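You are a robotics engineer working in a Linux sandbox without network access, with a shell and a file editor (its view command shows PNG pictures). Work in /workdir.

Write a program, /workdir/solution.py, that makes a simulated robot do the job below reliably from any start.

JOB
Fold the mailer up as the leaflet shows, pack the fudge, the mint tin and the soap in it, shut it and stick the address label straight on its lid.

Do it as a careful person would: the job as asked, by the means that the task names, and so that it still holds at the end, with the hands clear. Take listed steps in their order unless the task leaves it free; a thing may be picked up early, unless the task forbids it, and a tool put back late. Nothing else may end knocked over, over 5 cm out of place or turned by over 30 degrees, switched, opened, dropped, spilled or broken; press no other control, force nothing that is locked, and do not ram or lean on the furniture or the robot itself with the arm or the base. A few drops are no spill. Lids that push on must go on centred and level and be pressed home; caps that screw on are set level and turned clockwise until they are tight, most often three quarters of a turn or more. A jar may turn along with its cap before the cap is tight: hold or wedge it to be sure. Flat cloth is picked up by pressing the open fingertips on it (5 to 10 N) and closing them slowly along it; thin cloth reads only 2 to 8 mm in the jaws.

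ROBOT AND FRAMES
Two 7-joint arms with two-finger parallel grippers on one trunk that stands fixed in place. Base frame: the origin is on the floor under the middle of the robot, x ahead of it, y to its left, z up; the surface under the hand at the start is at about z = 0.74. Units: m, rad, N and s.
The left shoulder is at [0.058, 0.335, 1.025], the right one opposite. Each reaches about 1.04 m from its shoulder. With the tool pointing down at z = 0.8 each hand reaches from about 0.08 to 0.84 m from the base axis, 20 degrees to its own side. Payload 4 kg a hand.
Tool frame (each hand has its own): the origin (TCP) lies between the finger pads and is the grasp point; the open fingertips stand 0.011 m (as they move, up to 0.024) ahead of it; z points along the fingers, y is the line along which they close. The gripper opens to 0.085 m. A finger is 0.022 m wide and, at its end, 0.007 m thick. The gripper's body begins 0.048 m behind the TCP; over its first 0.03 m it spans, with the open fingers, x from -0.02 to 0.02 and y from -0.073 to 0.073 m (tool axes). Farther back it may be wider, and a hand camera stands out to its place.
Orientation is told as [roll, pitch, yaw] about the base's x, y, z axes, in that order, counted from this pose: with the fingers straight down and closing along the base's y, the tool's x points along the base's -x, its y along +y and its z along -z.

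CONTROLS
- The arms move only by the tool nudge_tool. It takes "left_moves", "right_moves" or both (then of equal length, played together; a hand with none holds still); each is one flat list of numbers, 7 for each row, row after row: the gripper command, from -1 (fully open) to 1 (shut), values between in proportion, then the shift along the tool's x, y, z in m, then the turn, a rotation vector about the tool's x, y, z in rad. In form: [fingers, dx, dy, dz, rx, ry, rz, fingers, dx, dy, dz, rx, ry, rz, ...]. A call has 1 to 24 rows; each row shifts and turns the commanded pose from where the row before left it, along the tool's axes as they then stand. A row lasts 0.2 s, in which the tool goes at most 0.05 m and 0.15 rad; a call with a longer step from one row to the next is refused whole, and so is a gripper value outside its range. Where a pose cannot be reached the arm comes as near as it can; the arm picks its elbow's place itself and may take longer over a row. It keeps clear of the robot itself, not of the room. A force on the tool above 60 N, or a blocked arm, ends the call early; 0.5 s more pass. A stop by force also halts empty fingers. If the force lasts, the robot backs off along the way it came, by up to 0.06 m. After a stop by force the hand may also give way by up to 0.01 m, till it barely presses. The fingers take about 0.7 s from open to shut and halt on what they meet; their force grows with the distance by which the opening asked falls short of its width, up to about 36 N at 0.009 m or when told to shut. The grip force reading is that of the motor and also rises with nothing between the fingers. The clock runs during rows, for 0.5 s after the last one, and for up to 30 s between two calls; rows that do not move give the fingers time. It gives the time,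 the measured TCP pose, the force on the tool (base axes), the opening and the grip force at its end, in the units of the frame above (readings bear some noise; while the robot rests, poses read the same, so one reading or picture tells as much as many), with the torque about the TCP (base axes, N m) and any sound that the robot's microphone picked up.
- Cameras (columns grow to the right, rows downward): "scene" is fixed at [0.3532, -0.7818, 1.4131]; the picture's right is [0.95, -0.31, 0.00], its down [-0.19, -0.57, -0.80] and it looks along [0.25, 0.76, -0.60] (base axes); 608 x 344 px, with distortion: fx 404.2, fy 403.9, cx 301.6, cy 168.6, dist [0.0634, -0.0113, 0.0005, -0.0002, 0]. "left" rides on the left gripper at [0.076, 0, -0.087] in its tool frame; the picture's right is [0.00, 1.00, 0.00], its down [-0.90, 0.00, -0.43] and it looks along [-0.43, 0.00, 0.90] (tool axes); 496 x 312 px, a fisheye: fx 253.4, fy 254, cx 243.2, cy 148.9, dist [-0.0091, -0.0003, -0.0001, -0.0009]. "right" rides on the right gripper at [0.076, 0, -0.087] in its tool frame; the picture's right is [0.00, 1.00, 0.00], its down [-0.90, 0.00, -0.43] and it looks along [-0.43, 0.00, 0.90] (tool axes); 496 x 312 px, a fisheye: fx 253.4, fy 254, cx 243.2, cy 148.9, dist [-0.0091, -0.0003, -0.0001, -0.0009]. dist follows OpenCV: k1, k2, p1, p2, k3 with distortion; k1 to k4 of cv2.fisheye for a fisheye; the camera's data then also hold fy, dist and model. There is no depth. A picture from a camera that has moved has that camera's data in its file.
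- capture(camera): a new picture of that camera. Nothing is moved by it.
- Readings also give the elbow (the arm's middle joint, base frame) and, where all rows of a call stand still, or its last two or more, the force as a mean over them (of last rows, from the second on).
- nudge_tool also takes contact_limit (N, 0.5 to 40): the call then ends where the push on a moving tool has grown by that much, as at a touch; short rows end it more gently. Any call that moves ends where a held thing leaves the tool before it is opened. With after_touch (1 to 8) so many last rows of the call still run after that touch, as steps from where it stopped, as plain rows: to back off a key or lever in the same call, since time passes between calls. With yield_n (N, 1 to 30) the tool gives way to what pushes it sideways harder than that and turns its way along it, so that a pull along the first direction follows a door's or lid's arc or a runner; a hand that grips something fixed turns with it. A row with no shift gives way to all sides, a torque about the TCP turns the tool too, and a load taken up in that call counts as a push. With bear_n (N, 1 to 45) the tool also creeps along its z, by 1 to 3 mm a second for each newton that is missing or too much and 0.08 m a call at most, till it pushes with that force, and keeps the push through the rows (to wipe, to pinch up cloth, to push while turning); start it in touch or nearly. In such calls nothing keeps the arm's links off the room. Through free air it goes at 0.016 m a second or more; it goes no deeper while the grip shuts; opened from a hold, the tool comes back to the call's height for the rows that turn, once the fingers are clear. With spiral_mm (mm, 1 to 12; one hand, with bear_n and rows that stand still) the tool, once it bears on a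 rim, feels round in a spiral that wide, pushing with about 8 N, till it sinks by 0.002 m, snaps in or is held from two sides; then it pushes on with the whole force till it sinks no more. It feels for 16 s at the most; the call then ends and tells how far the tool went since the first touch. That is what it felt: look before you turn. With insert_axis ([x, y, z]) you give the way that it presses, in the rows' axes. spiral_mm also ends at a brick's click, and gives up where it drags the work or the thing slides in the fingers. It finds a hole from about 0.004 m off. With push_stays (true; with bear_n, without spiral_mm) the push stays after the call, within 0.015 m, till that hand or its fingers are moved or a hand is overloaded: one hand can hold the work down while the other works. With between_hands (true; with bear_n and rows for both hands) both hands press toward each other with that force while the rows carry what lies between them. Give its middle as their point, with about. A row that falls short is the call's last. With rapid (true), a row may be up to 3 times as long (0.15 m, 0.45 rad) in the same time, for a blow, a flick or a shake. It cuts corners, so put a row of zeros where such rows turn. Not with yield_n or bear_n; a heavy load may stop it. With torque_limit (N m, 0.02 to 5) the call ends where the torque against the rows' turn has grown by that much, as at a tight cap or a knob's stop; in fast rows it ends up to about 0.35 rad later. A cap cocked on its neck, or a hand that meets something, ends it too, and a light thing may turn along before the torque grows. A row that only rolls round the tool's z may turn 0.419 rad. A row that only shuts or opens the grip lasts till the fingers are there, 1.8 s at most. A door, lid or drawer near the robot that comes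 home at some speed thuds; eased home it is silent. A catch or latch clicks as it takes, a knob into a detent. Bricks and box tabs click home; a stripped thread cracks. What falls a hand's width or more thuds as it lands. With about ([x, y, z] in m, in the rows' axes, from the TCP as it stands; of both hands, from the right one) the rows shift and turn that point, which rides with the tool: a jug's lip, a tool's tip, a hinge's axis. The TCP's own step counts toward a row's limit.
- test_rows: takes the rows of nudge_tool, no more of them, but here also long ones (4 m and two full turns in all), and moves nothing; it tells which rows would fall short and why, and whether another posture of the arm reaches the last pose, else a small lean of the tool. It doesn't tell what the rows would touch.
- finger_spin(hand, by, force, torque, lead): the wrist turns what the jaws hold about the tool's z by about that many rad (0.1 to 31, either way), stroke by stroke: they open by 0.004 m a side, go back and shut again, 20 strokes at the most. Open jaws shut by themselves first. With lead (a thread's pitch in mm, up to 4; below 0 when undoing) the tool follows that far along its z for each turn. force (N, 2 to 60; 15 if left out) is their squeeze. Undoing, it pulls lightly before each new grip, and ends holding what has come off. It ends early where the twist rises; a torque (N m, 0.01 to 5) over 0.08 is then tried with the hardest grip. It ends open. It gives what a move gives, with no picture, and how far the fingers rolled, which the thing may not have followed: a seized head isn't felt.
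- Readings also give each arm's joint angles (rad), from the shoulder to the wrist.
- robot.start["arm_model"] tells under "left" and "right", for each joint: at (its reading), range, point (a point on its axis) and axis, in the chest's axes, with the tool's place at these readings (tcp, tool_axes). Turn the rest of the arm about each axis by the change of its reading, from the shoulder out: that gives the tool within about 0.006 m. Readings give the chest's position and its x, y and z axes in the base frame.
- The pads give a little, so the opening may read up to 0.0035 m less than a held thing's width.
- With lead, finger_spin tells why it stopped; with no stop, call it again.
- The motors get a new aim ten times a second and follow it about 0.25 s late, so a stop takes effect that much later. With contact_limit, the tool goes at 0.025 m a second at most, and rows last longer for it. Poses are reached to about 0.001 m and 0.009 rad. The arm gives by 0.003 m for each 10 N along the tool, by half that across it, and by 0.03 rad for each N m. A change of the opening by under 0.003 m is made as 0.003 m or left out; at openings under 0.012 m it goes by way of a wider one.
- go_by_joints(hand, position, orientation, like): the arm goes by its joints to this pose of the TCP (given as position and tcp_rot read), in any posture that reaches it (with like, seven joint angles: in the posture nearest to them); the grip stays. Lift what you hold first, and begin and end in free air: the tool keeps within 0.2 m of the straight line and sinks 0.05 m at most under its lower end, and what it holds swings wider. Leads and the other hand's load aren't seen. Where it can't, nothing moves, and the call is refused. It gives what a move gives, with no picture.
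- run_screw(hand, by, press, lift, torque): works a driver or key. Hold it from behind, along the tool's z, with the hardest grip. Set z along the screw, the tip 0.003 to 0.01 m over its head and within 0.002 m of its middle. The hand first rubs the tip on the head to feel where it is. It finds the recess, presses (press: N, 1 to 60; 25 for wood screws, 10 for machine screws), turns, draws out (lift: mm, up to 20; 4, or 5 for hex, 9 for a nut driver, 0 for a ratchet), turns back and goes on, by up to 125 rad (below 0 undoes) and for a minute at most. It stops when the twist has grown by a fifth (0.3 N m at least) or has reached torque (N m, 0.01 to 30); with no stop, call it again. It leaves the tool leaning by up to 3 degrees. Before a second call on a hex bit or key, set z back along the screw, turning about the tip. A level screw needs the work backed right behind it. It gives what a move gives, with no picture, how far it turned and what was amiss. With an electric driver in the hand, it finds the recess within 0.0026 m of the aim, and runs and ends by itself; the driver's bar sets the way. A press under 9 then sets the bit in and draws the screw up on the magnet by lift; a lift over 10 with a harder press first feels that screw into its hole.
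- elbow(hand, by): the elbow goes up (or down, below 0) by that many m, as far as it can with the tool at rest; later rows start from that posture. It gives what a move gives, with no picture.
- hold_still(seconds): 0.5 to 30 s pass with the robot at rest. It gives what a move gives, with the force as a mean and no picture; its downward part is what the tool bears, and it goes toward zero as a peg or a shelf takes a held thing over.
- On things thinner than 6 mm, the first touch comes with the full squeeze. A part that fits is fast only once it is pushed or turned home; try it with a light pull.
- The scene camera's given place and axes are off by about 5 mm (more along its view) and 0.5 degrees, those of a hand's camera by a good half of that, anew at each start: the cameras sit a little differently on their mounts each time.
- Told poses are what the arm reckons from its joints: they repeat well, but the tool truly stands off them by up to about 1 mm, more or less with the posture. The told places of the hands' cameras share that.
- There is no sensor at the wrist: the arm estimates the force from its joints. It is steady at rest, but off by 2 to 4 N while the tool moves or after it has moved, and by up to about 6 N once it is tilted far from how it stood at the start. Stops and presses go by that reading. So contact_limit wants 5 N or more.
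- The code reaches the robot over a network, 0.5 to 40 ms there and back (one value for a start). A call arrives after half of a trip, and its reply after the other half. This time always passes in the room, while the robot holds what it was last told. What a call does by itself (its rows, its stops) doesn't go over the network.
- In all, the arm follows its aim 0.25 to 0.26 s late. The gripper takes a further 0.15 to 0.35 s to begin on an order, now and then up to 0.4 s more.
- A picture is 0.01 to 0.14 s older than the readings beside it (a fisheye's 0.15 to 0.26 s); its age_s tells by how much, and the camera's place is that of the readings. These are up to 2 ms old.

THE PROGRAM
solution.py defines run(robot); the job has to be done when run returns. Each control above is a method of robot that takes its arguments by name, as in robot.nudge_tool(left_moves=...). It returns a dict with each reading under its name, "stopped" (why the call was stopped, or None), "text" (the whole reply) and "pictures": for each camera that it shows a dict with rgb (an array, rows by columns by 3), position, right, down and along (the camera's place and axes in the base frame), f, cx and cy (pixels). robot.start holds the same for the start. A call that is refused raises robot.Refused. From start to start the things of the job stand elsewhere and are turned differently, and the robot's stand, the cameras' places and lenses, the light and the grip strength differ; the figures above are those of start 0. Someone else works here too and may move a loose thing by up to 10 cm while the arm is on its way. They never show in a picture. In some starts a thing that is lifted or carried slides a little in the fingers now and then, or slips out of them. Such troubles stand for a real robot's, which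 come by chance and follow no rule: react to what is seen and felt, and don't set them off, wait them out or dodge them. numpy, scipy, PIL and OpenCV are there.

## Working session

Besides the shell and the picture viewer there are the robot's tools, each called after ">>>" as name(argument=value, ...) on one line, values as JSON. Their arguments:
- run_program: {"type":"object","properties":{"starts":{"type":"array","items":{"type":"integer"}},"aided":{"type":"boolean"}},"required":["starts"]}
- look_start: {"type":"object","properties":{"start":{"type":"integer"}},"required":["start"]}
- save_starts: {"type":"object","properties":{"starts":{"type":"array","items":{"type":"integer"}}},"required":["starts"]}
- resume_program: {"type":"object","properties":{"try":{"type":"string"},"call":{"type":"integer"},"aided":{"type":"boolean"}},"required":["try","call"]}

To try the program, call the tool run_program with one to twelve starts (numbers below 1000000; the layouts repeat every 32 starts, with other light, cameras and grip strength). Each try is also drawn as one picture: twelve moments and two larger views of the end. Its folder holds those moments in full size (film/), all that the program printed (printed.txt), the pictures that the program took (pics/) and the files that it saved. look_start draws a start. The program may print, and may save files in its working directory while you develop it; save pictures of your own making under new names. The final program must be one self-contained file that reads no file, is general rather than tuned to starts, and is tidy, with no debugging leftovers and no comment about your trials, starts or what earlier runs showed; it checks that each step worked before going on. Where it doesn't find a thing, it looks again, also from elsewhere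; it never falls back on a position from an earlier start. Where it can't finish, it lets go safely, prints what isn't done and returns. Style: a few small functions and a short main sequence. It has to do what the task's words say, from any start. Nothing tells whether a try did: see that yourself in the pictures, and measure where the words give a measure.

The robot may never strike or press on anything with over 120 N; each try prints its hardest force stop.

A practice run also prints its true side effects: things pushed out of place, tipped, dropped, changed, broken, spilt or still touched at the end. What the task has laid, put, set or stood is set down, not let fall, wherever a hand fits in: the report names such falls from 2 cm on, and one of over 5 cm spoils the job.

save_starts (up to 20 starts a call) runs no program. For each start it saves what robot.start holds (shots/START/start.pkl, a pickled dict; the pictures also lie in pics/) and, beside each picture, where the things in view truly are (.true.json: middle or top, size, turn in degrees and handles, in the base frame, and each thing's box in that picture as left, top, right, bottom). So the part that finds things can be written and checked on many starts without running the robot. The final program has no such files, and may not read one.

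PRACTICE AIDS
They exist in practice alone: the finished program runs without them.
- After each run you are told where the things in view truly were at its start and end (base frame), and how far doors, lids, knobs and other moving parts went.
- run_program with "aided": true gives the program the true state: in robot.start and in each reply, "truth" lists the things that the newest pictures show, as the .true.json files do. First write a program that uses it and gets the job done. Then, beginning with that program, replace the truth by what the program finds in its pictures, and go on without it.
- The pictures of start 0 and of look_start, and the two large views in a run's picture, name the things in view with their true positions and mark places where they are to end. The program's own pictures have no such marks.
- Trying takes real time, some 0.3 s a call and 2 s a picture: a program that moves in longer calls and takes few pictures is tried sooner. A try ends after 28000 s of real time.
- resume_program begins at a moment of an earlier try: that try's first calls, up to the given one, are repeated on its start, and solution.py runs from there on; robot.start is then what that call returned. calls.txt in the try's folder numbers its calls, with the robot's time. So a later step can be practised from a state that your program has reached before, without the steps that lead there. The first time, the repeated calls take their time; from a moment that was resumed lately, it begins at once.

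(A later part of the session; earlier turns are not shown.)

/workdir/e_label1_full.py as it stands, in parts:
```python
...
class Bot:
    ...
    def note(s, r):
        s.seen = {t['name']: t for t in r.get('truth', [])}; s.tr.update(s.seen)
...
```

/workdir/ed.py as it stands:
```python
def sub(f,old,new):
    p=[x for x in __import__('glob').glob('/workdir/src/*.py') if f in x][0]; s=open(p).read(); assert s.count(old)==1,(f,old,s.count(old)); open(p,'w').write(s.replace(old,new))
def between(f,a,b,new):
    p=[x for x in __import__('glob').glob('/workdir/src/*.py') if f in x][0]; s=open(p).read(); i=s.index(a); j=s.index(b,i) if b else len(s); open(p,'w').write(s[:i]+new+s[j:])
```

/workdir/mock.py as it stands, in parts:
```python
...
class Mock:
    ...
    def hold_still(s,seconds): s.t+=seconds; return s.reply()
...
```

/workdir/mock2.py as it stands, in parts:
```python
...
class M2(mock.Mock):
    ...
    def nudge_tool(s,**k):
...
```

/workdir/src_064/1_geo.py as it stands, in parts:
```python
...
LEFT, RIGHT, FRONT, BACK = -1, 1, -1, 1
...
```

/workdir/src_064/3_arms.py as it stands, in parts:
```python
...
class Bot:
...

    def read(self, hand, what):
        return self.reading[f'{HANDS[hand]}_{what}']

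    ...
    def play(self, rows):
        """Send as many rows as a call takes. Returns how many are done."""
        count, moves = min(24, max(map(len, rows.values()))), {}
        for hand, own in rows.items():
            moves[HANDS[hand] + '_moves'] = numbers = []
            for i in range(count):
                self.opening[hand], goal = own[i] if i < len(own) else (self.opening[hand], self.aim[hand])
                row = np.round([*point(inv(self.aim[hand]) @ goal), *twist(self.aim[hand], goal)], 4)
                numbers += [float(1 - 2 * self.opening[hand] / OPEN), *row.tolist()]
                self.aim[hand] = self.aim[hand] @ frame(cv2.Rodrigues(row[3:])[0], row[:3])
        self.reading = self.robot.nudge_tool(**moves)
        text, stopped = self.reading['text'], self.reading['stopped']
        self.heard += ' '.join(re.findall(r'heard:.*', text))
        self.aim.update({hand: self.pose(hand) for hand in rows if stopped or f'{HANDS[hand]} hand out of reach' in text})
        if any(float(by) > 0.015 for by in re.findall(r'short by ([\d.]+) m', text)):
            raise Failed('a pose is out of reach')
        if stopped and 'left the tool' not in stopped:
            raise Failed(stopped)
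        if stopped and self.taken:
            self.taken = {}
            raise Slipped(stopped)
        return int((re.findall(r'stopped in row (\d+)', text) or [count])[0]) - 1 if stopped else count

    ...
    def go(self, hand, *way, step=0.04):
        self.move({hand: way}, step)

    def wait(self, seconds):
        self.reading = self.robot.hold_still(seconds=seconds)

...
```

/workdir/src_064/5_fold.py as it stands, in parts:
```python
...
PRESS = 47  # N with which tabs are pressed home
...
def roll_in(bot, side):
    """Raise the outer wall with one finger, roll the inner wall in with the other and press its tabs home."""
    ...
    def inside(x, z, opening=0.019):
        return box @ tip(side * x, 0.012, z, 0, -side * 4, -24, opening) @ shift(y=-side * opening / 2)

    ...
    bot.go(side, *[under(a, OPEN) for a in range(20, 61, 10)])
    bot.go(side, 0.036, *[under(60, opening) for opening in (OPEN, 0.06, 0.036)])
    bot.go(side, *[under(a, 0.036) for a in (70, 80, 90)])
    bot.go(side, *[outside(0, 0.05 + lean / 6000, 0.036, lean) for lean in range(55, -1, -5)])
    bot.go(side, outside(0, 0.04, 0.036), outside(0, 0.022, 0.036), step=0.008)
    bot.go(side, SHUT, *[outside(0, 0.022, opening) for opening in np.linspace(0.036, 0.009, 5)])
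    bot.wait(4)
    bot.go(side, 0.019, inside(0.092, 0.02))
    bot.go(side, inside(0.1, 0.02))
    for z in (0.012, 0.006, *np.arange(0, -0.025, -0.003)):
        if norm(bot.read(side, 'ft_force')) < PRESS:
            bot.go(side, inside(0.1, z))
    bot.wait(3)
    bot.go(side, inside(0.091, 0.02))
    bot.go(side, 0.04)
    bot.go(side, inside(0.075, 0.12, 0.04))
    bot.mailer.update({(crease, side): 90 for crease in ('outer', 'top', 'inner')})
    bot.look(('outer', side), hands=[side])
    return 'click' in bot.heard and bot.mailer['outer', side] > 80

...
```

```bash
cd /workdir && cat > rl.py <<'E'
import glob,re,sys
for r in sorted(glob.glob(f'runs/{sys.argv[1]}*')):
    L=open(r+'/moves.txt').read().split('\n'); out=[];cur=None
    for l in L:
        if ' roll_in:' in l.split('<')[0] and l[0].isdigit():
            if cur is None: cur=[]; out.append(cur)
            m=re.search(r'F(-?\d+),(-?\d+),(-?\d+)',l); i=re.search(r'[LR]i=(\d+)',l)
            cur.append((f'{m[2]},{m[3]}' if m else 'w')+(f'/{i[1]}' if i else ''))
        elif 'heard' in l and cur: cur[-1]+='*'
        elif l.startswith('  look'):
            if cur is None: pre=l.split('err')[-1].split()[0]
            else: cur.append('pre '+pre)
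            cur=None
    for c in out: print(r[14:],' '.join(c[7:]))
E
python3 rl.py 065; python3 rl.py 062
```

```text
102 -1,-0/124 w/121 -4,1/124 -7,1 -6,6/122 -6,12/121 -4,22/113 -3,28/112 -4,30/96* -2,35/88 -1,41/86 0,47 w -1,-1 -0,0 1,-1 pre -0.2,1.1,0.7
102 2,2/122 w/120 4,0/125 8,1 6,5/123 6,12/121 5,18/100* 4,24 4,27/91 3,33/89 3,36/87 2,42/86 1,48 w 1,1 1,1 3,0 pre 0.6,1.2,-0.4
103 -1,-1/123 w/122 -4,1/124 -7,-0 -7,4/122 -5,12/121 -5,23/113 -4,28/111 -3,34/110 -3,36/86* -2,42 -1,48 w -0,-1 0,-0 -0,-1 pre -0.4,1.4,0.3
103 1,-2/122 w/121 4,-0/124 8,-1 5,3/122 5,8/121 4,15/104 2,20/100* 3,23/92 1,28 0,31/89 -1,36/87 -2,41/86 -4,46 w 1,-1 0,-1 -1,-1 pre 0.8,-0.1,-0.7
104 -3,1/123 w/121 -4,-1/125 -7,0 -5,3/123 -6,12/121 -6,23/112 -5,27 -5,28/90* -3,34/86 -3,41/86 -2,48 w 0,-2 -2,-2 -1,-1 pre 0.4,-0.4,0.3
104 5,-2/122 w/120 7,-0/124 9,-2 7,2/122 7,9/121 6,16/105 5,20/100* 4,23/92 3,28/91 2,32/88 2,36/87 1,42 -1,47 w 3,-2 3,-1 2,-1 pre 0.4,-2.0,-0.2
106 0,-0/123 w/121 -4,3/124 -5,0 -7,4/122 -4,14/121 -4,25/113 -2,32 -3,36/111 -4,35/86* -3,42 -2,49 w -1,-0 -1,-0 0,-1 pre 1.7,0.1,0.1
106 2,-2/122 w/121 4,-1/125 7,-1 5,4/122 5,9/121 3,15/101 1,19* 1,23/96 -0,29/91 -1,33/89 -2,38/87 -3,42 -4,48 w 0,-2 -1,-2 -1,-1 pre 0.5,-1.5,-0.5
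107 -1,0/123 w/121 -5,-0/125 -7,0 -8,4/123 -7,15/119 -5,26/112 -5,32 -4,39/111 -5,38/85* -5,44 -4,50 w -3,-3 -2,-2/86 -2,0 pre 0.8,-0.1,0.4
107 1,-2/122 w/121 3,-1/125 7,-1 5,4/123 3,10/121 2,16/106 1,19/100* -0,23 -2,28/92 -2,31/90 -4,36/88 -5,40/86 -6,45 -7,49 w -1,-0 -1,-0 0,-1 pre 0.3,-1.5,0.0
109 -1,-1/123 w/121 -3,-0/125 -7,-0 -5,2/123 -3,10/122 -2,20/111 -2,26 -2,32/110 -0,38 0,45 2,50 w -0,-2/120 -0,-1/117 -1,-3/83 pre -0.0,0.6,-0.1
109 -0,-2/122 w/121 -2,0/123 -6,0 -5,4/121 -5,10/119 -4,17/99* -4,23 -4,26/92 -3,33/89 -2,37/86 -0,43 0,49 w -1,-3 1,-2 -0,-2 pre -0.0,0.6,-0.1
109 3,-4/122 w/121 5,-1/125 8,-3 8,2/122 5,8/121 4,16/100* 2,21 3,23/91 3,28/90 2,33/88 2,39/86 1,44 -1,50 w 2,-2 2,-2 1,-1 pre 0.2,-1.3,-0.4
110 -0,1/124 w/121 -0,4/123 -2,3 -2,4/122 -2,14/120 -1,22/99* -0,26/96 1,32/90 1,36/87 1,42/86 2,48 w 1,-0 1,1 1,-1 pre 1.8,2.4,0.3
110 3,2/124 w/120 4,1/124 6,3 6,5/122 7,16/121 5,19/100* 3,25/98 2,29/91 2,34/89 0,38/87 -1,44 -2,49 w 1,2 1,3 1,1 pre 1.1,0.1,0.0
111 -1,0/124 w/121 0,1/125 -4,2 -3,5/123 -3,14/121 -4,20/98* -3,25/95 -2,30/91 -0,36/87 1,40/86 3,47 w 0,1 1,2 1,2 pre 2.3,1.3,0.4
111 1,-2/123 w/120 6,-1/125 10,-0 7,2/122 6,10/121 5,19/100* 3,23/96 4,29/91 3,34/88 2,37/87 1,43 -1,48 w 3,-2 3,-2 2,-1 pre 0.2,-0.2,-0.3
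112 -2,-1/123 w/121 -3,1/125 -6,0 -6,4/123 -6,12/121 -4,23/113 -4,28 -4,33/111 -2,39/110 -3,42/85* -2,49 w -2,0 -1,0 -2,0 pre 1.3,-0.4,0.6
112 2,-3/123 w/122 4,-1/125 6,-1/124 3,2/122 3,7/121 2,14/107 1,19/99* 0,24/92 -1,28/91 -2,34/88 -1,39/86 -2,43 -3,48 w 0,-4 0,-3 -1,-2 pre 1.1,-2.1,-0.3
97 -3,1/123 w/121 -4,2/125 -8,2 -7,4/123 -5,18/120 -4,26/113 -2,32 -2,38/111 -1,46 w/86* -2,0/86 -2,1 -1,0 pre 1.9,-0.1,0.0
97 -3,0/88 w -3,3 -7,2/90 -6,6 -6,9 -4,21 -3,26 -2,32/88 -2,38/86 -1,44 -2,51 w -2,-0 -3,-1 -1,0 pre 1.9,-0.1,0.0
97 -1,-1/88 w -4,1/90 -8,0 -5,6 -6,11 -5,22 -5,27 -5,34/88 -4,40/86 -4,44 -3,51 w -2,-1 -1,-0 -1,0 pre 1.9,-0.1,0.0
98 0,1/123 w/121 -4,2/126 -7,1 -6,5/123 -4,11/121 -4,21/113 -3,26 -2,33/111 -1,39/110 0,44/109 1,50 w/107 -0,1/94* -0,1 -1,-0 pre -0.5,-0.2,0.0
98 -0,-1/123 w/121 3,-0/125 7,-0/124 6,3/122 6,8/121 5,15/103 4,21/100* 4,25/92 3,29/90 2,35/88 2,40/86 0,46 -1,52 w/96 2,-1 1,-0 2,-1 pre 0.5,-1.4,-0.6
99 -1,0/122 w/121 -4,3/124 -8,2 -6,5/123 -5,12/121 -3,23/112 -4,27/111 -2,34/110 -3,35/86* -2,40 -2,46 -1,52 w -2,-1 -1,-1 -0,1 pre 0.3,1.6,0.3
99 4,0/122 w/120 6,0/124 9,0 7,4/122 6,13/121 4,19/100* 3,24 2,29/91 2,33/89 2,38/86 0,42 -0,48 w 0,-0 -0,0 0,-1 pre 0.4,-0.9,-0.4
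100 -2,-0/122 w/121 -5,3/123 -5,2 -6,5/122 -6,15/120 -5,21/98* -4,28/92 -3,32/90 -2,39/88 -2,43 -2,50 w/87 0,-1 2,0/88 -0,1 pre 0.3,2.0,-0.5
100 1,2/123 w/120 4,3/125 7,2 4,6/123 2,11/121 2,18/103 -0,23/100* -1,26/92 -1,30 -3,34/89 -4,39/87 -5,45 -6,48 w -2,0 -2,0 -2,-1 pre 0.7,-0.5,-0.2
101 -3,-3/122 w/121 -4,-0/124 -7,-0 -7,2/122 -6,10/121 -6,18/99* -5,24/91 -3,29/89 -3,34/86 -2,41 -2,47 w -2,-2 -1,-1 0,-2 pre 1.0,1.2,0.8
101 1,1/122 w/120 2,1/125 4,0 3,5/123 2,10/121 -1,18/100* -1,21 -1,24/95 -3,29/92 -3,33/90 -4,37/87 -5,41/86 -6,45 -6,49 w -1,1 -1,1 -1,-0 pre -1.4,0.6,0.4
103 -0,0/123 w/121 -3,-0/124 -7,-0 -5,2/123 -5,12/121 -3,24/112 -2,28/111 -2,35/110 -1,36/86* -1,42 -1,48 w 0,-2 1,-2 1,-2 pre -0.3,0.7,0.3
103 1,-3/122 w/122 3,1/125 7,-1 5,3/123 5,8/121 3,15/105 2,18/100* 0,23/95 0,27/91 -0,30/90 -3,36/87 -3,40 -5,46 w 0,-1 -1,-2 -0,-1 pre 0.7,-0.3,-0.1
104 -0,0/122 w/121 -5,-1/125 -7,-0 -7,2/123 -5,12/121 -4,20/99* -5,24/97 -4,31/90 -3,36/87 -2,42/86 -3,49 w -1,-2/86 -0,-2 -1,-0 pre 1.2,-0.2,0.0
104 5,-1/122 w/120 6,-1/124 10,-2 7,4/122 6,10/121 5,17/104 5,21/100* 4,25/99 1,29/91 2,33/90 1,38/87 -0,43 -2,48 w 2,-2 2,-1 2,0 pre 0.3,-1.1,-0.4
105 -2,-1/124 w/121 -4,-0/124 -7,-0 -5,3/123 -3,12/121 -2,19/98* -1,25/91 0,30/89 1,36/86 1,41 1,47 w -1,-1 -0,0 -1,0 pre 2.3,1.2,-0.1
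105 4,-1/125 w/120 4,0/125 6,-0 5,3/123 5,8/122 4,16/108 2,20/100* 2,24/96 1,28/92 0,33/89 -1,38/87 -1,43 -2,49 w 1,-1 -0,-1 1,-2 pre 0.3,-0.6,-0.0
108 -2,-2/121 w -3,0/122 -5,-0 -4,5/122 -4,12/120 -3,22/112 -2,26/100* -1,31 -0,36/97 -0,41/94 0,47/92 w/91 -0,-2/92 0,-1 1,-1 pre 0.8,1.3,-0.3
108 1,0/122 w/120 2,5/124 4,2 4,6/122 2,13/121 1,20/100* 1,26 1,31/92 0,36/89 -1,41/86 -1,45 -2,51 w -1,0 -3,-0 -2,2 pre 1.9,0.1,-0.3
110 -0,-1/122 w/121 -2,-0/122 -4,1 -4,4 -3,14/120 -2,24/114 -1,31/111 0,35/108 0,40/104 1,44/100* 2,50/97 w/91 -0,-1/92 1,-0 1,1 pre -1.0,2.2,-0.4
110 2,2/123 w/120 5,4/124 10,-1 6,5/122 4,13/121 4,20/98* 3,26/97 3,31/92 2,35/89 1,41/86 -0,45 -1,49 w 0,1 -1,2 -0,1 pre 0.9,-0.1,-0.3
120 0,2/123 w/121 -4,3/124 -6,3 -6,7/122 -5,19/120 -4,29/112 -3,35/110 -1,35/86* -0,41 1,47 w 2,-0 2,-0/86 1,-0 pre 1.6,-0.5,0.6
120 1,-2/122 w/121 4,-1/124 6,-1 5,2/122 4,10/121 3,15/103 2,20/100* 1,22/93 0,28/92 -1,31/89 -2,35/87 -4,40 -5,45 -6,49 w 0,-2 -0,-2 1,-1 pre -1.1,-0.4,0.4
99 -2,0/122 w/121 -5,1/123 -8,1 -6,5/122 -6,12/121 -5,22/112 -3,29/111 -4,30/88* -3,36 -3,42/86 -2,49 w -1,-0 0,1 -0,0 pre 0.7,2.4,0.7
99 2,5/122 w/120 4,1/124 8,0 6,4/122 5,12/121 4,18/100* 3,24/99 2,28/91 2,32/90 1,38/87 -0,43 -2,49 w 1,0 1,1 1,0 pre 0.1,0.1,-0.3
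```

```bash
cd /workdir && grep "== lift_outer(-1" runs/065_start{109,98,97,112}/log.txt; ./mv 065_start109 274 292; ./mv 065_start109 362 378; python3 - <<'E'
from ed import *
sub('3_arms',"""        self.reading = self.robot.nudge_tool(**moves)
        text, stopped = self.reading['text'], self.reading['stopped']
        self.heard += ' '.join(re.findall(r'heard:.*', text))
""","""        self.note(self.robot.nudge_tool(**moves))
        text, stopped = self.reading['text'], self.reading['stopped']
""")
sub('3_arms',"self.reading = self.robot.hold_still(seconds=seconds)","self.note(self.robot.hold_still(seconds=seconds))")
sub('3_arms',"""    def read(self, hand, what):""","""    def note(self, reading):
        self.reading = reading
        self.heard += ' '.join(re.findall(r'heard:.*', reading['text']))

    def read(self, hand, what):""")
sub('5_fold',"bot.go(side, inside(0.1, 0.02))","bot.go(side, inside(XO, 0.02))")
sub('5_fold',"bot.go(side, inside(0.1, z))","bot.go(side, inside(XO, z))")
E
cat > x1.py <<'E'

XO = 0.105
def t1(bot): roll_in(bot, LEFT)
def STEPS(): return [t1]
def withdraw(bot): pass
E
```

```text
runs/065_start109/log.txt:== lift_outer(-1,) call 275 t509
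runs/065_start98/log.txt:== lift_outer(-1,) call 239 t443
runs/065_start97/log.txt:== lift_outer(-1,) call 260 t497
runs/065_start112/log.txt:== lift_outer(-1,) call 271 t495
  look 275 (525,29,-88.1) q0.99 err -0.0,0.6,-0.1 Lo=21 Li=83
== lift_outer(-1,) call 275
276 roll_in:826 l:e0,0,0 F0,0,0 w85 g0
277 roll_in:827 l:e0,-1,0 F1,-1,-2 w85 g0 Li=92
278 roll_in:828 l:e0,0,0 F0,2,-3 w85 g1 | (0.526, 0.027, -88.0, 1) Lo=56
279 roll_in:829 l:e0,0,0 F1,-1,-3 w36 g1 | (0.525, 0.028, -88.0, 1) Lt=5 Lw=-1
280 roll_in:830 l:e1,2,0 F0,3,-1 w36 g2 | (0.526, 0.023, -88.0, 1) Lt=3 Li=90 Lo=82 Lw=-3
281 roll_in:831 l:e1,0,0 F0,1,0 w36 g1 | (0.525, 0.028, -88.0, 0) Lt=9 Li=124 Lo=90
282 roll_in:832 l:e1,0,1 F-3,1,5 w36 g1 | (0.526, 0.027, -89.0, 0) Li=138 Lt=13 B=91
283 roll_in:833 l:e0,0,-1 F-2,-1,-1 w9 g36 | (0.526, 0.028, -88.0, 0) Li=123 Lt=57
284 roll_in:834 | (0.526, 0.028, -89.0, 0) Li=121 Lt=58 Lw=-2
285 roll_in:835 l:e1,-2,0 F-1,-3,0 w19 g2 | (0.526, 0.031, -89.0, 0) Li=125 Rfe=89 Lt=49 Rbe=89
286 roll_in:836 l:e0,-5,1 F0,-7,0 w20 g3 | (0.525, 0.034, -89.0, 0) Rfe=88 Lt=52 Rbe=88
287 roll_in:839 l:e1,-5,2 F1,-5,2 w20 g3 | (0.525, 0.033, -89.0, 0) Li=123 Lt=55
288 roll_in:839 l:e1,-5,7 F-1,-3,10 w19 g2 Li=122 Lt=57
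289 roll_in:839 l:e1,-5,11 F-3,-2,20 w19 g0 Li=111 Lt=68 F=91
290 roll_in:839 l:e1,-5,14 F-5,-2,26 w19 g0
291 roll_in:839 l:e1,-5,17 F-6,-2,32 w19 g0 Li=110 Lt=69
292 roll_in:839 l:e1,-5,20 F-8,0,38 w19 g0
362 roll_in:827 r:e1,0,1 F-5,1,-3 w85 g0 Ri=90
363 roll_in:828 r:e0,0,1 F-4,-2,-1 w85 g1 Ro=56
364 roll_in:829 r:e0,1,0 F-4,1,-1 w36 g0
365 roll_in:830 r:e0,0,1 F-4,0,-2 w36 g0 Ro=88
366 roll_in:831 r:e0,0,1 F-1,0,-2 w36 g0 Rt=10 Ri=123
367 roll_in:832 r:e0,1,1 F-3,-2,0 w36 g1 Ri=138 Ro=90 Rt=13
368 roll_in:833 r:e-1,2,0 F-1,3,-4 w9 g36 Ri=122 Rt=57
369 roll_in:834 Ri=121 Rt=58
370 roll_in:835 r:e-1,3,1 F0,5,-1 w19 g2 | (0.528, 0.025, -89.0, 0) Ri=125 Rt=51 Rbe=90 Rfe=90
371 roll_in:836 r:e-2,5,0 F-1,8,-3 w20 g3 | (0.527, 0.022, -89.0, 0) Rt=54
372 roll_in:839 r:e-1,5,3 F-2,8,2 w20 g3 Ri=122 Rt=57
373 roll_in:839 r:e-1,5,7 F-2,5,8 w19 g2 Ri=121 Rt=59
374 roll_in:839 r:e-1,5,10 F-5,4,16 w19 g0 Ri=100 Rt=80
   >> 374 roll_in:839 heard: click, click
375 roll_in:839 r:e-1,5,13 F-6,2,21 w19 g0
376 roll_in:839 r:e-1,5,15 F-5,3,23 w19 g0 Ri=91 Rt=89
377 roll_in:839 r:e-1,6,18 F-7,3,28 w19 g0 Ri=90 Rt=90
378 roll_in:839 r:e-1,6,20 F-8,2,33 w19 g0 Ri=88 Rt=93
```

```bash
cd /workdir && ./mk2 resume=065_start109:275 resume=065_start98:239 resume=065_start97:260 resume=065_start112:271 x1.py
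```

```text
1240 lines
```

>>> resume_program(try="065_start109", call=275, aided=true)

```text
start 109: the program ran to its end; ended at 549 s after 27 calls; force stops 0; side effects: post box right front ear is still touched; post box right back ear is still touched; picture: runs/066_start109/film.png
truly, at the start (base frame, m): mailer middle [0.545, -0.205, 0.741], turned -30.0 degrees; fudge middle [0.453, 0.086, 0.748], turned 165.0 degrees; mailer inside top [0.547, -0.201, 0.743], turned -30.0 degrees; mint tin middle [0.66, 0.157, 0.748], turned -96.0 degrees; soap middle [0.479, 0.366, 0.748], turned -151.0 degrees; address label middle [0.497, -0.449, 0.816], turned -88.0 degrees; mailer front wall middle [0.498, -0.286, 0.741], turned to 0.0 degrees (shut 90.0, open 0.0); mailer left front ear middle [0.393, -0.224, 0.741], turned to -0.0 degrees (shut 90.0, open 0.0); mailer left outer wall middle [0.429, -0.139, 0.741], turned to -0.0 degrees (shut 90.0, open 0.0); mailer left wall top middle [0.396, -0.12, 0.741], turned to -0.0 degrees (shut 90.0, open 0.0); mailer right front ear middle [0.604, -0.345, 0.741], turned to -0.0 degrees (shut 90.0, open 0.0); label feeder middle [0.53, -0.447, 0.777], turned -88.0 degrees; mailer back wall middle [0.591, -0.123, 0.741], turned to -0.0 degrees (shut 90.0, open 0.0); mailer right outer wall middle [0.66, -0.271, 0.741], turned to -0.0 degrees (shut 90.0, open 0.0); mailer left back ear middle [0.485, -0.064, 0.741], turned to 0.0 degrees (shut 90.0, open 0.0); mailer left inner wall middle [0.364, -0.101, 0.741], turned to -0.0 degrees (shut 90.0, open 0.0)
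truly, at the end (base frame, m): mailer middle [0.526, 0.029, 0.742], turned -89.0 degrees; fudge middle [0.634, 0.387, 0.748], turned 166.0 degrees; mailer inside top [0.53, 0.029, 0.743], turned -89.0 degrees; mint tin middle [0.728, 0.303, 0.748], turned -96.0 degrees; soap middle [0.464, 0.412, 0.748], turned -151.0 degrees; address label middle [0.497, -0.449, 0.816], turned -88.0 degrees; mailer right front ear middle [0.496, -0.067, 0.774], turned to 89.6 degrees (shut 90.0, open 0.0); mailer right back ear middle [0.56, -0.066, 0.774], turned to 89.7 degrees (shut 90.0, open 0.0); mailer right outer wall middle [0.529, -0.104, 0.742], turned to 0.5 degrees (shut 90.0, open 0.0); mailer right wall top middle [0.53, -0.142, 0.742], turned to 0.3 degrees (shut 90.0, open 0.0); mailer front wall middle [0.468, 0.027, 0.776], turned to 91.0 degrees (shut 90.0, open 0.0); mailer back wall middle [0.584, 0.03, 0.776], turned to 91.0 degrees (shut 90.0, open 0.0); mailer right lid wing middle [0.587, -0.083, 0.868], turned to 0.1 degrees (shut 90.0, open 0.0); mailer right inner wall middle [0.531, -0.179, 0.743], turned to 0.2 degrees (shut 90.0, open 0.0); mailer lid middle [0.584, 0.03, 0.868], turned to -1.4 degrees (shut 90.0, open 0.0); mailer left inner wall middle [0.524, 0.12, 0.776], turned to 86.5 degrees (shut 90.0, open 0.0)
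truly, parts that move: mailer front wall turns from 90 (shut) to 0 (open) degrees: 0 at the start, -0.1 to 144.2 on the way, 91 at the end; mailer left front ear turns from 90 (shut) to 0 (open) degrees: -0 at the start, -17.8 to 156.7 on the way, 89.5 at the end; mailer left outer wall turns from 90 (shut) to 0 (open) degrees: -0 at the start, -0 to 90.5 on the way, 89.6 at the end; mailer left wall top turns from 90 (shut) to 0 (open) degrees: -0 at the start, -0 to 94.9 on the way, 92.9 at the end; mailer right front ear turns from 90 (shut) to 0 (open) degrees: -0 at the start, -6 to 157 on the way, 89.6 at the end; mailer back wall turns from 90 (shut) to 0 (open) degrees: -0 at the start, -0 to 143.6 on the way, 91 at the end; mailer right outer wall turns from 90 (shut) to 0 (open) degrees: -0 at the start, -0 to 0.5 on the way, 0.5 at the end; mailer left back ear turns from 90 (shut) to 0 (open) degrees: 0 at the start, -17.5 to 152.4 on the way, 89.5 at the end
```

>>> resume_program(try="065_start98", call=239, aided=true)

```text
start 98: the program ran to its end; ended at 483 s after 26 calls; force stops 0; side effects: post box right front ear is still touched; post box right back ear is still touched; picture: runs/067_start98/film.png
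truly, at the start (base frame, m): mailer middle [0.487, -0.051, 0.741], turned -85.0 degrees; fudge middle [0.73, 0.322, 0.748], turned -153.0 degrees; mailer inside top [0.491, -0.051, 0.743], turned -85.0 degrees; mint tin middle [0.586, 0.228, 0.748], turned 65.0 degrees; soap middle [0.455, 0.276, 0.748], turned -112.0 degrees; address label middle [0.493, -0.422, 0.816], turned -105.0 degrees; mailer right outer wall middle [0.5, -0.184, 0.741], turned to -0.0 degrees (shut 90.0, open 0.0); mailer right wall top middle [0.503, -0.221, 0.741], turned to 0.0 degrees (shut 90.0, open 0.0); mailer right back ear middle [0.59, -0.163, 0.741], turned to 0.0 degrees (shut 90.0, open 0.0); mailer right inner wall middle [0.507, -0.258, 0.741], turned to 0.0 degrees (shut 90.0, open 0.0); mailer right front ear middle [0.407, -0.181, 0.741], turned to -0.0 degrees (shut 90.0, open 0.0); mailer back wall middle [0.58, -0.042, 0.741], turned to -0.0 degrees (shut 90.0, open 0.0); mailer front wall middle [0.394, -0.06, 0.741], turned to 0.0 degrees (shut 90.0, open 0.0); mailer right lid wing middle [0.682, -0.146, 0.741], turned to 0.0 degrees (shut 90.0, open 0.0); mailer left inner wall middle [0.467, 0.156, 0.741], turned to 0.0 degrees (shut 90.0, open 0.0); mailer lid middle [0.672, -0.034, 0.741], turned to -0.0 degrees (shut 90.0, open 0.0)
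truly, at the end (base frame, m): mailer middle [0.521, 0.03, 0.742], turned -91.0 degrees; fudge middle [0.73, 0.322, 0.748], turned -153.0 degrees; mailer inside top [0.525, 0.029, 0.743], turned -91.0 degrees; mint tin middle [0.607, 0.389, 0.748], turned 65.0 degrees; soap middle [0.404, 0.342, 0.748], turned -112.0 degrees; address label middle [0.493, -0.422, 0.816], turned -105.0 degrees; mailer right front ear middle [0.488, -0.065, 0.774], turned to 89.6 degrees (shut 90.0, open 0.0); mailer right back ear middle [0.552, -0.066, 0.774], turned to 89.7 degrees (shut 90.0, open 0.0); mailer right outer wall middle [0.519, -0.103, 0.742], turned to 0.3 degrees (shut 90.0, open 0.0); mailer right wall top middle [0.519, -0.141, 0.742], turned to 0.3 degrees (shut 90.0, open 0.0); mailer front wall middle [0.462, 0.03, 0.776], turned to 91.0 degrees (shut 90.0, open 0.0); mailer back wall middle [0.579, 0.029, 0.776], turned to 91.0 degrees (shut 90.0, open 0.0); mailer right lid wing middle [0.578, -0.084, 0.868], turned to 0.0 degrees (shut 90.0, open 0.0); mailer right inner wall middle [0.518, -0.179, 0.742], turned to 0.1 degrees (shut 90.0, open 0.0); mailer lid middle [0.579, 0.029, 0.868], turned to -1.4 degrees (shut 90.0, open 0.0); mailer left inner wall middle [0.522, 0.121, 0.776], turned to 86.3 degrees (shut 90.0, open 0.0)
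truly, parts that move: mailer right outer wall turns from 90 (shut) to 0 (open) degrees: -0 at the start, -0 to 0.3 on the way, 0.3 at the end; mailer right wall top turns from 90 (shut) to 0 (open) degrees: 0 at the start, 0 to 0.4 on the way, 0.3 at the end; mailer right back ear turns from 90 (shut) to 0 (open) degrees: 0 at the start, -5.2 to 151.1 on the way, 89.7 at the end; mailer right inner wall turns from 90 (shut) to 0 (open) degrees: 0 at the start, 0 to 0.1 on the way, 0.1 at the end; mailer right front ear turns from 90 (shut) to 0 (open) degrees: -0 at the start, -4.8 to 157.1 on the way, 89.6 at the end; mailer back wall turns from 90 (shut) to 0 (open) degrees: -0 at the start, -0 to 143.6 on the way, 91 at the end; mailer front wall turns from 90 (shut) to 0 (open) degrees: 0 at the start, 0 to 143.7 on the way, 91 at the end; mailer right lid wing turns from 90 (shut) to 0 (open) degrees: 0 at the start, 0 to 0 on the way, 0 at the end
```

```bash
cd /workdir && for r in runs/066* runs/067*; do ./mv ${r#runs/} 0 999 | tail -22; done
```

```text
282 roll_in:835<t1:1168 l:e1,1,1 F-2,1,4 w36 g1 | (0.526, 0.027, -89.0, 0) Li=138 Lo=90 Rfe=90 Lt=13 Lbe=90 Rbe=90 B=91
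283 roll_in:836<t1:1168 l:e0,0,-1 F-1,0,0 w9 g35 | (0.526, 0.028, -88.0, 0) Li=123 Lt=57
284 roll_in:837<t1:1168 | (0.526, 0.028, -89.0, 0) Li=121 Lt=58 Lw=-2
285 roll_in:838<t1:1168 l:e1,-2,1 F1,-4,1 w19 g2 | (0.526, 0.031, -89.0, 0) Li=125 Rfe=89 Lt=49 Rbe=89
286 roll_in:839<t1:1168 l:e0,-7,1 F-1,-9,0 w20 g4 | (0.525, 0.036, -89.0, 0) Rfe=88 Lt=53 Rbe=88
287 roll_in:842<t1:1168 l:e1,-6,4 F0,-7,4 w20 g3 | (0.525, 0.035, -89.0, 0) Li=123 Lt=56
288 roll_in:842<t1:1168 l:e1,-6,7 F-2,-6,10 w20 g2 Li=121 Lt=58
289 roll_in:842<t1:1168 l:e1,-7,12 F-4,-5,18 w19 g2 Li=115 Lt=65
290 roll_in:842<t1:1168 l:e1,-7,14 F-5,-4,24 w19 g2 Li=112 Lt=68
291 roll_in:842<t1:1168 l:e1,-7,17 F-7,-3,31 w19 g1
292 roll_in:842<t1:1168 l:e1,-7,20 F-7,-3,37 w19 g0 Li=111 Lt=69
293 roll_in:842<t1:1168 l:e1,-7,20 F-8,-4,40 w19 g0 Li=86 Lt=95 F=91
   >> 293 roll_in:842 heard: click, click
294 roll_in:842<t1:1168 l:e1,-7,23 F-9,-3,45 w19 g0
295 roll_in:842<t1:1168 l:e1,-7,26 F-10,-2,51 w19 g0
297 roll_in:844<t1:1168 l:e1,1,0 F1,0,-3 w19 g0 | (0.526, 0.03, -89.0, 0) Li=86 Rfe=89 Lt=94 Rbe=89
298 roll_in:845<t1:1168 l:e0,0,0 F1,1,-1 w40 g0 | (0.526, 0.029, -89.0, 0)
299 roll_in:846<t1:1168 l:e1,0,1 F2,0,-3 w40 g0 Lid=-1
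300 look:449 l:e0,0,0 F1,-2,-1 w40 g0
  look 302 (527,29,-89.2) q0.97 err 1.4,-0.0,-0.2 Lo=100
== call 302 t549
== end call 302
246 roll_in:835<t1:1168 l:e0,-1,1 F-2,1,4 w37 g1 | (0.521, 0.028, -91.0, 0) Li=138 Lt=12 B=91
247 roll_in:836<t1:1168 l:e-1,-1,1 F-2,0,-1 w9 g24 | (0.52, 0.028, -90.0, 0) Li=123 Lt=57
248 roll_in:837<t1:1168 | (0.52, 0.029, -90.0, 0) Li=121 Lt=58 Lw=-2
249 roll_in:838<t1:1168 l:e0,-3,1 F-2,-4,1 w20 g1 | (0.521, 0.032, -91.0, 0) Li=125 Rfe=89 Lt=49 Rbe=89
250 roll_in:839<t1:1168 l:e-1,-8,2 F-2,-9,2 w20 g4 | (0.52, 0.037, -91.0, 0) Rfe=88 Lt=52 Rbe=88
251 roll_in:842<t1:1168 l:e0,-7,4 F-3,-8,5 w20 g3 | (0.52, 0.036, -91.0, 0) Li=123 Lt=56
252 roll_in:842<t1:1168 l:e0,-7,6 F-2,-9,10 w20 g2 Li=121 Lt=58
253 roll_in:842<t1:1168 l:e0,-7,12 F-3,-7,20 w20 g2 Li=114 Lt=66
254 roll_in:842<t1:1168 l:e0,-7,14 F-5,-7,26 w20 g2 Li=112 Lt=68
255 roll_in:842<t1:1168 l:e0,-7,17 F-8,-5,31 w20 g1
256 roll_in:842<t1:1168 l:e0,-7,20 F-7,-5,36 w20 g1 Li=111 Lt=69
257 roll_in:842<t1:1168 l:e0,-7,23 F-9,-4,43 w19 g1
258 roll_in:842<t1:1168 l:e0,-7,25 F-10,-2,49 w19 g0 Li=110 Lt=70
259 roll_in:843<t1:1168 | (0.52, 0.035, -91.0, 0) Li=86 Lt=95 F=91
   >> 259 roll_in:843 heard: click, click
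260 roll_in:844<t1:1168 l:e-1,-1,1 F-1,0,0 w19 g0 | (0.521, 0.03, -91.0, 0) Lt=93 Rfe=89 Rbe=89
261 roll_in:845<t1:1168 l:e-1,-1,1 F-1,0,0 w40 g0
262 roll_in:846<t1:1168 l:e0,0,0 F-1,0,-1 w40 g0 Lid=-1
263 look:449 l:e0,0,1 F-2,-1,0 w40 g0
  look 265 (522,31,-91.0) q0.97 err 0.9,0.6,-0.0 Lo=100
== call 265 t483
== end call 265
```

```bash
cd /workdir && sed -i 's/XO = 0.105/XO = 0.0965/' x1.py && sed -i "s/abs(t\['now'\] - s.told.get(n, 0)) > 0.9: o += f\" {nm(KEY\[n\[7:\]\])}={t\['now'\]:.0f}\"/abs(t['now'] - s.told.get(n, 0)) > (0.05 if 'roll_in' in w[0] else 0.9): o += f\" {nm(KEY[n[7:]])}={t['now']:.{int('roll_in' in w[0])}f}\"/" hook.py && grep -c "0.05 if" hook.py && ./mk2 resume=065_start109:275 resume=065_start98:239 resume=065_start97:260 resume=065_start112:271 x1.py
```

```text
1
1240 lines
```

>>> resume_program(try="065_start109", call=275, aided=true)

```text
start 109: the program ran to its end; ended at 548 s after 26 calls; force stops 0; side effects: post box right front ear is still touched; post box right back ear is still touched; picture: runs/068_start109/film.png
truly, at the start (base frame, m): mailer middle [0.545, -0.205, 0.741], turned -30.0 degrees; fudge middle [0.453, 0.086, 0.748], turned 165.0 degrees; mailer inside top [0.547, -0.201, 0.743], turned -30.0 degrees; mint tin middle [0.66, 0.157, 0.748], turned -96.0 degrees; soap middle [0.479, 0.366, 0.748], turned -151.0 degrees; address label middle [0.497, -0.449, 0.816], turned -88.0 degrees; mailer front wall middle [0.498, -0.286, 0.741], turned to 0.0 degrees (shut 90.0, open 0.0); mailer left front ear middle [0.393, -0.224, 0.741], turned to -0.0 degrees (shut 90.0, open 0.0); mailer left outer wall middle [0.429, -0.139, 0.741], turned to -0.0 degrees (shut 90.0, open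 0.0); mailer left wall top middle [0.396, -0.12, 0.741], turned to -0.0 degrees (shut 90.0, open 0.0); mailer right front ear middle [0.604, -0.345, 0.741], turned to -0.0 degrees (shut 90.0, open 0.0); label feeder middle [0.53, -0.447, 0.777], turned -88.0 degrees; mailer back wall middle [0.591, -0.123, 0.741], turned to -0.0 degrees (shut 90.0, open 0.0); mailer right outer wall middle [0.66, -0.271, 0.741], turned to -0.0 degrees (shut 90.0, open 0.0); mailer left back ear middle [0.485, -0.064, 0.741], turned to 0.0 degrees (shut 90.0, open 0.0); mailer left inner wall middle [0.364, -0.101, 0.741], turned to -0.0 degrees (shut 90.0, open 0.0)
truly, at the end (base frame, m): mailer middle [0.526, 0.028, 0.742], turned -89.0 degrees; fudge middle [0.634, 0.387, 0.748], turned 166.0 degrees; mailer inside top [0.53, 0.029, 0.743], turned -89.0 degrees; mint tin middle [0.728, 0.303, 0.748], turned -96.0 degrees; soap middle [0.464, 0.412, 0.748], turned -151.0 degrees; address label middle [0.497, -0.449, 0.816], turned -88.0 degrees; mailer right front ear middle [0.496, -0.067, 0.774], turned to 89.6 degrees (shut 90.0, open 0.0); mailer right back ear middle [0.56, -0.066, 0.774], turned to 89.7 degrees (shut 90.0, open 0.0); mailer right outer wall middle [0.529, -0.104, 0.742], turned to 0.4 degrees (shut 90.0, open 0.0); mailer right wall top middle [0.53, -0.142, 0.742], turned to 0.3 degrees (shut 90.0, open 0.0); mailer front wall middle [0.468, 0.027, 0.776], turned to 90.9 degrees (shut 90.0, open 0.0); mailer right lid wing middle [0.587, -0.083, 0.868], turned to 0.1 degrees (shut 90.0, open 0.0); mailer back wall middle [0.585, 0.03, 0.776], turned to 90.9 degrees (shut 90.0, open 0.0); mailer right inner wall middle [0.531, -0.18, 0.743], turned to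 0.2 degrees (shut 90.0, open 0.0); mailer lid middle [0.585, 0.03, 0.868], turned to -1.4 degrees (shut 90.0, open 0.0); mailer left front ear middle [0.492, 0.123, 0.774], turned to 89.4 degrees (shut 90.0, open 0.0)
truly, parts that move: mailer front wall turns from 90 (shut) to 0 (open) degrees: 0 at the start, 0 to 92 on the way, 90.9 at the end; mailer left front ear turns from 90 (shut) to 0 (open) degrees: -0 at the start, -0 to 90.2 on the way, 89.4 at the end; mailer left outer wall turns from 90 (shut) to 0 (open) degrees: -0 at the start, -0 to 90.5 on the way, 89.7 at the end; mailer left wall top turns from 90 (shut) to 0 (open) degrees: -0 at the start, -0 to -0 on the way, -0 at the end; mailer right front ear turns from 90 (shut) to 0 (open) degrees: -0 at the start, -0 to 91.5 on the way, 89.6 at the end; mailer back wall turns from 90 (shut) to 0 (open) degrees: -0 at the start, -0 to 92.1 on the way, 90.9 at the end; mailer right outer wall turns from 90 (shut) to 0 (open) degrees: -0 at the start, -0 to 0.4 on the way, 0.4 at the end; mailer left back ear turns from 90 (shut) to 0 (open) degrees: 0 at the start, 0 to 90.3 on the way, 89.1 at the end
```

>>> resume_program(try="065_start98", call=239, aided=true)

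```text
start 98: the program ran to its end; ended at 483 s after 26 calls; force stops 0; side effects: post box right front ear is still touched; post box right back ear is still touched; picture: runs/069_start98/film.png
truly, at the start (base frame, m): mailer middle [0.487, -0.051, 0.741], turned -85.0 degrees; fudge middle [0.73, 0.322, 0.748], turned -153.0 degrees; mailer inside top [0.491, -0.051, 0.743], turned -85.0 degrees; mint tin middle [0.586, 0.228, 0.748], turned 65.0 degrees; soap middle [0.455, 0.276, 0.748], turned -112.0 degrees; address label middle [0.493, -0.422, 0.816], turned -105.0 degrees; mailer right outer wall middle [0.5, -0.184, 0.741], turned to -0.0 degrees (shut 90.0, open 0.0); mailer right wall top middle [0.503, -0.221, 0.741], turned to 0.0 degrees (shut 90.0, open 0.0); mailer right back ear middle [0.59, -0.163, 0.741], turned to 0.0 degrees (shut 90.0, open 0.0); mailer right inner wall middle [0.507, -0.258, 0.741], turned to 0.0 degrees (shut 90.0, open 0.0); mailer right front ear middle [0.407, -0.181, 0.741], turned to -0.0 degrees (shut 90.0, open 0.0); mailer back wall middle [0.58, -0.042, 0.741], turned to -0.0 degrees (shut 90.0, open 0.0); mailer front wall middle [0.394, -0.06, 0.741], turned to 0.0 degrees (shut 90.0, open 0.0); mailer right lid wing middle [0.682, -0.146, 0.741], turned to 0.0 degrees (shut 90.0, open 0.0); mailer left inner wall middle [0.467, 0.156, 0.741], turned to 0.0 degrees (shut 90.0, open 0.0); mailer lid middle [0.672, -0.034, 0.741], turned to -0.0 degrees (shut 90.0, open 0.0)
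truly, at the end (base frame, m): mailer middle [0.521, 0.03, 0.742], turned -91.0 degrees; fudge middle [0.73, 0.322, 0.748], turned -153.0 degrees; mailer inside top [0.525, 0.03, 0.743], turned -91.0 degrees; mint tin middle [0.607, 0.389, 0.748], turned 65.0 degrees; soap middle [0.404, 0.342, 0.748], turned -112.0 degrees; address label middle [0.493, -0.422, 0.816], turned -105.0 degrees; mailer right front ear middle [0.488, -0.065, 0.774], turned to 89.6 degrees (shut 90.0, open 0.0); mailer right back ear middle [0.551, -0.066, 0.774], turned to 89.6 degrees (shut 90.0, open 0.0); mailer right outer wall middle [0.519, -0.103, 0.742], turned to 0.3 degrees (shut 90.0, open 0.0); mailer right wall top middle [0.519, -0.141, 0.742], turned to 0.3 degrees (shut 90.0, open 0.0); mailer front wall middle [0.462, 0.03, 0.776], turned to 91.2 degrees (shut 90.0, open 0.0); mailer back wall middle [0.579, 0.029, 0.776], turned to 91.1 degrees (shut 90.0, open 0.0); mailer right lid wing middle [0.577, -0.084, 0.868], turned to 0.0 degrees (shut 90.0, open 0.0); mailer right inner wall middle [0.518, -0.179, 0.743], turned to 0.1 degrees (shut 90.0, open 0.0); mailer lid middle [0.579, 0.029, 0.868], turned to -1.4 degrees (shut 90.0, open 0.0); mailer left front ear middle [0.49, 0.125, 0.774], turned to 89.4 degrees (shut 90.0, open 0.0)
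truly, parts that move: mailer right outer wall turns from 90 (shut) to 0 (open) degrees: -0 at the start, -0 to 0.3 on the way, 0.3 at the end; mailer right wall top turns from 90 (shut) to 0 (open) degrees: 0 at the start, 0 to 0.3 on the way, 0.3 at the end; mailer right back ear turns from 90 (shut) to 0 (open) degrees: 0 at the start, 0 to 91.5 on the way, 89.6 at the end; mailer right inner wall turns from 90 (shut) to 0 (open) degrees: 0 at the start, 0 to 0.1 on the way, 0.1 at the end; mailer right front ear turns from 90 (shut) to 0 (open) degrees: -0 at the start, -0 to 91.5 on the way, 89.6 at the end; mailer back wall turns from 90 (shut) to 0 (open) degrees: -0 at the start, -0 to 92.1 on the way, 91.1 at the end; mailer front wall turns from 90 (shut) to 0 (open) degrees: 0 at the start, 0 to 92 on the way, 91.2 at the end; mailer right lid wing turns from 90 (shut) to 0 (open) degrees: 0 at the start, 0 to 0 on the way, 0 at the end
```

```bash
cd /workdir && for r in runs/068* runs/069*; do ./mv ${r#runs/} 0 999 | tail -22 | head -16 | sed 's/<t1:[0-9]*//; s/ \(R[a-z]*\|T\|Lid\|Lw\)=[-0-9.]*//g'; done
```

```text
283 roll_in:836 l:e0,0,0 F0,0,0 w9 g35 Li=123.0 Lo=90.5 Lbe=89.9 Lfe=89.9
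284 roll_in:837 | (0.526, 0.028, -88.0, 0) Li=121.3 Lo=90.4
285 roll_in:838 l:e1,-2,1 F2,-3,0 w19 g2 | (0.526, 0.031, -89.0, 0) Li=125.2 Lo=90.5 Lbe=90.3 Lfe=90.2
286 roll_in:839 l:e0,-3,0 F1,-5,0 w20 g2 | (0.525, 0.032, -89.0, 0) Li=124.5 Lbe=90.2 Lfe=90.1
287 roll_in:842 l:e1,-3,2 F1,-4,2 w19 g2 | (0.526, 0.032, -89.0, 0) Li=123.3 Lbe=90.1
288 roll_in:842 l:e1,-3,7 F0,-3,10 w19 g1 Lo=90.4 Li=121.7
289 roll_in:842 l:e1,-3,11 F-4,-2,19 w19 g0 Lo=89.9 Li=109.7 Lbe=89.6 Lfe=89.6
290 roll_in:842 l:e1,-3,14 F-5,-1,25 w19 g0 Li=108.9
291 roll_in:842 l:e1,-3,17 F-6,-1,31 w19 g0 Lo=89.8 Li=108.5
292 roll_in:842 l:e1,-4,20 F-7,0,37 w19 g0 Li=108.3
293 roll_in:842 l:e1,-4,23 F-9,1,43 w19 g0 Li=108.1
294 roll_in:842 l:e1,-4,26 F-10,2,50 w19 g0 Li=108.0
295 roll_in:843 Lo=90.2 Li=108.2 Lbe=89.8 Lfe=89.8 F=90.9 B=91.0
296 roll_in:844 l:e0,0,0 F0,-2,-2 w19 g1 | (0.527, 0.029, -89.0, 0) Lo=90.4 Li=119.7 Lfe=90.0 Lbe=90.0
297 roll_in:845 l:e0,0,0 F0,-1,-2 w40 g0 | (0.526, 0.029, -89.0, 0) Lo=89.7 Li=117.0 Lfe=89.6 Lbe=89.6
298 roll_in:846 l:e1,0,0 F0,0,-1 w40 g0 Li=83.0 Lbe=89.1 Lfe=89.4
245 roll_in:834 l:e-1,1,1 F-1,2,1 w37 g1 | (0.519, 0.028, -90.0, 0) Lt=8.1 Li=124.2 Lo=88.6
246 roll_in:835 l:e-1,0,1 F-1,1,3 w37 g1 | (0.521, 0.029, -91.0, 0) Li=138.8 Lo=90.4 Lt=11.4 Lfe=90.0 B=91.3
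247 roll_in:836 l:e-1,-1,0 F-2,-1,0 w9 g39 | (0.52, 0.029, -90.0, 0) Li=122.9 Lt=56.5 Lbe=89.9 Lfe=89.9
248 roll_in:837 | (0.521, 0.029, -91.0, 0) Li=121.5 Lt=58.0
249 roll_in:838 l:e0,-2,1 F-1,-3,2 w19 g2 | (0.521, 0.032, -91.0, 0) Li=124.9 Lo=90.5 Lt=50.0 Lfe=90.2 Lbe=90.3
250 roll_in:839 l:e-1,-3,2 F-1,-5,1 w20 g3 | (0.52, 0.034, -91.0, 0) Li=124.2 Lt=52.3 Lfe=90.1 Lbe=90.2
251 roll_in:842 l:e0,-4,3 F-1,-5,4 w19 g2 | (0.521, 0.033, -91.0, 0) Li=123.3 Lbe=90.1 Lt=54.2
252 roll_in:842 l:e0,-3,7 F-2,-4,12 w19 g2 Lo=90.4 Li=121.8 Lt=56.3
253 roll_in:842 l:e0,-3,11 F-4,-3,22 w19 g0 Lo=90.0 Li=110.5 Lbe=89.6 Lfe=89.6 Lt=68.2 F=91.2
254 roll_in:842 l:e0,-4,14 F-5,-2,27 w19 g0 Lo=89.9 Li=109.8 Lt=68.8
255 roll_in:842 l:e0,-4,17 F-6,-1,33 w19 g0 | (0.52, 0.033, -91.0, 0) Li=109.2 Lt=69.4
256 roll_in:842 l:e0,-4,19 F-8,-1,39 w19 g0 Li=109.0 Lt=69.6
257 roll_in:842 l:e0,-4,22 F-10,0,46 w19 g0 | (0.52, 0.032, -91.0, 0) Lo=89.8 Li=108.8 Lt=69.8
258 roll_in:842 l:e0,-4,25 F-10,1,51 w19 g0 | (0.521, 0.032, -91.0, 0) Li=108.7 Lt=69.9
259 roll_in:843 Li=108.5 Lt=70.0
260 roll_in:844 l:e-1,-1,1 F0,-2,0 w19 g0 | (0.521, 0.031, -91.0, 0) Lo=90.3 Li=119.8 Lt=57.7 Lfe=90.0 Lbe=90.0
```

```bash
cd /workdir && python3 - <<'E'
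from ed import *
between('5_fold',"    bot.go(side, inside(XO, 0.02))","    bot.wait(3)\n","""    bot.go(side, inside(0.1, 0.02))
    bot.go(side, inside(0.1, 0.003), step=0.004)
    bot.go(side, 0.013)
    for z in np.arange(0, -0.025, -0.003):
        if norm(bot.read(side, 'ft_force')) < PRESS:
            bot.go(side, inside(0.1, z))
""")
E
./mk2 resume=065_start109:275 resume=065_start98:239 resume=065_start97:260 resume=065_start112:271 x1.py
```

```text
1242 lines
```

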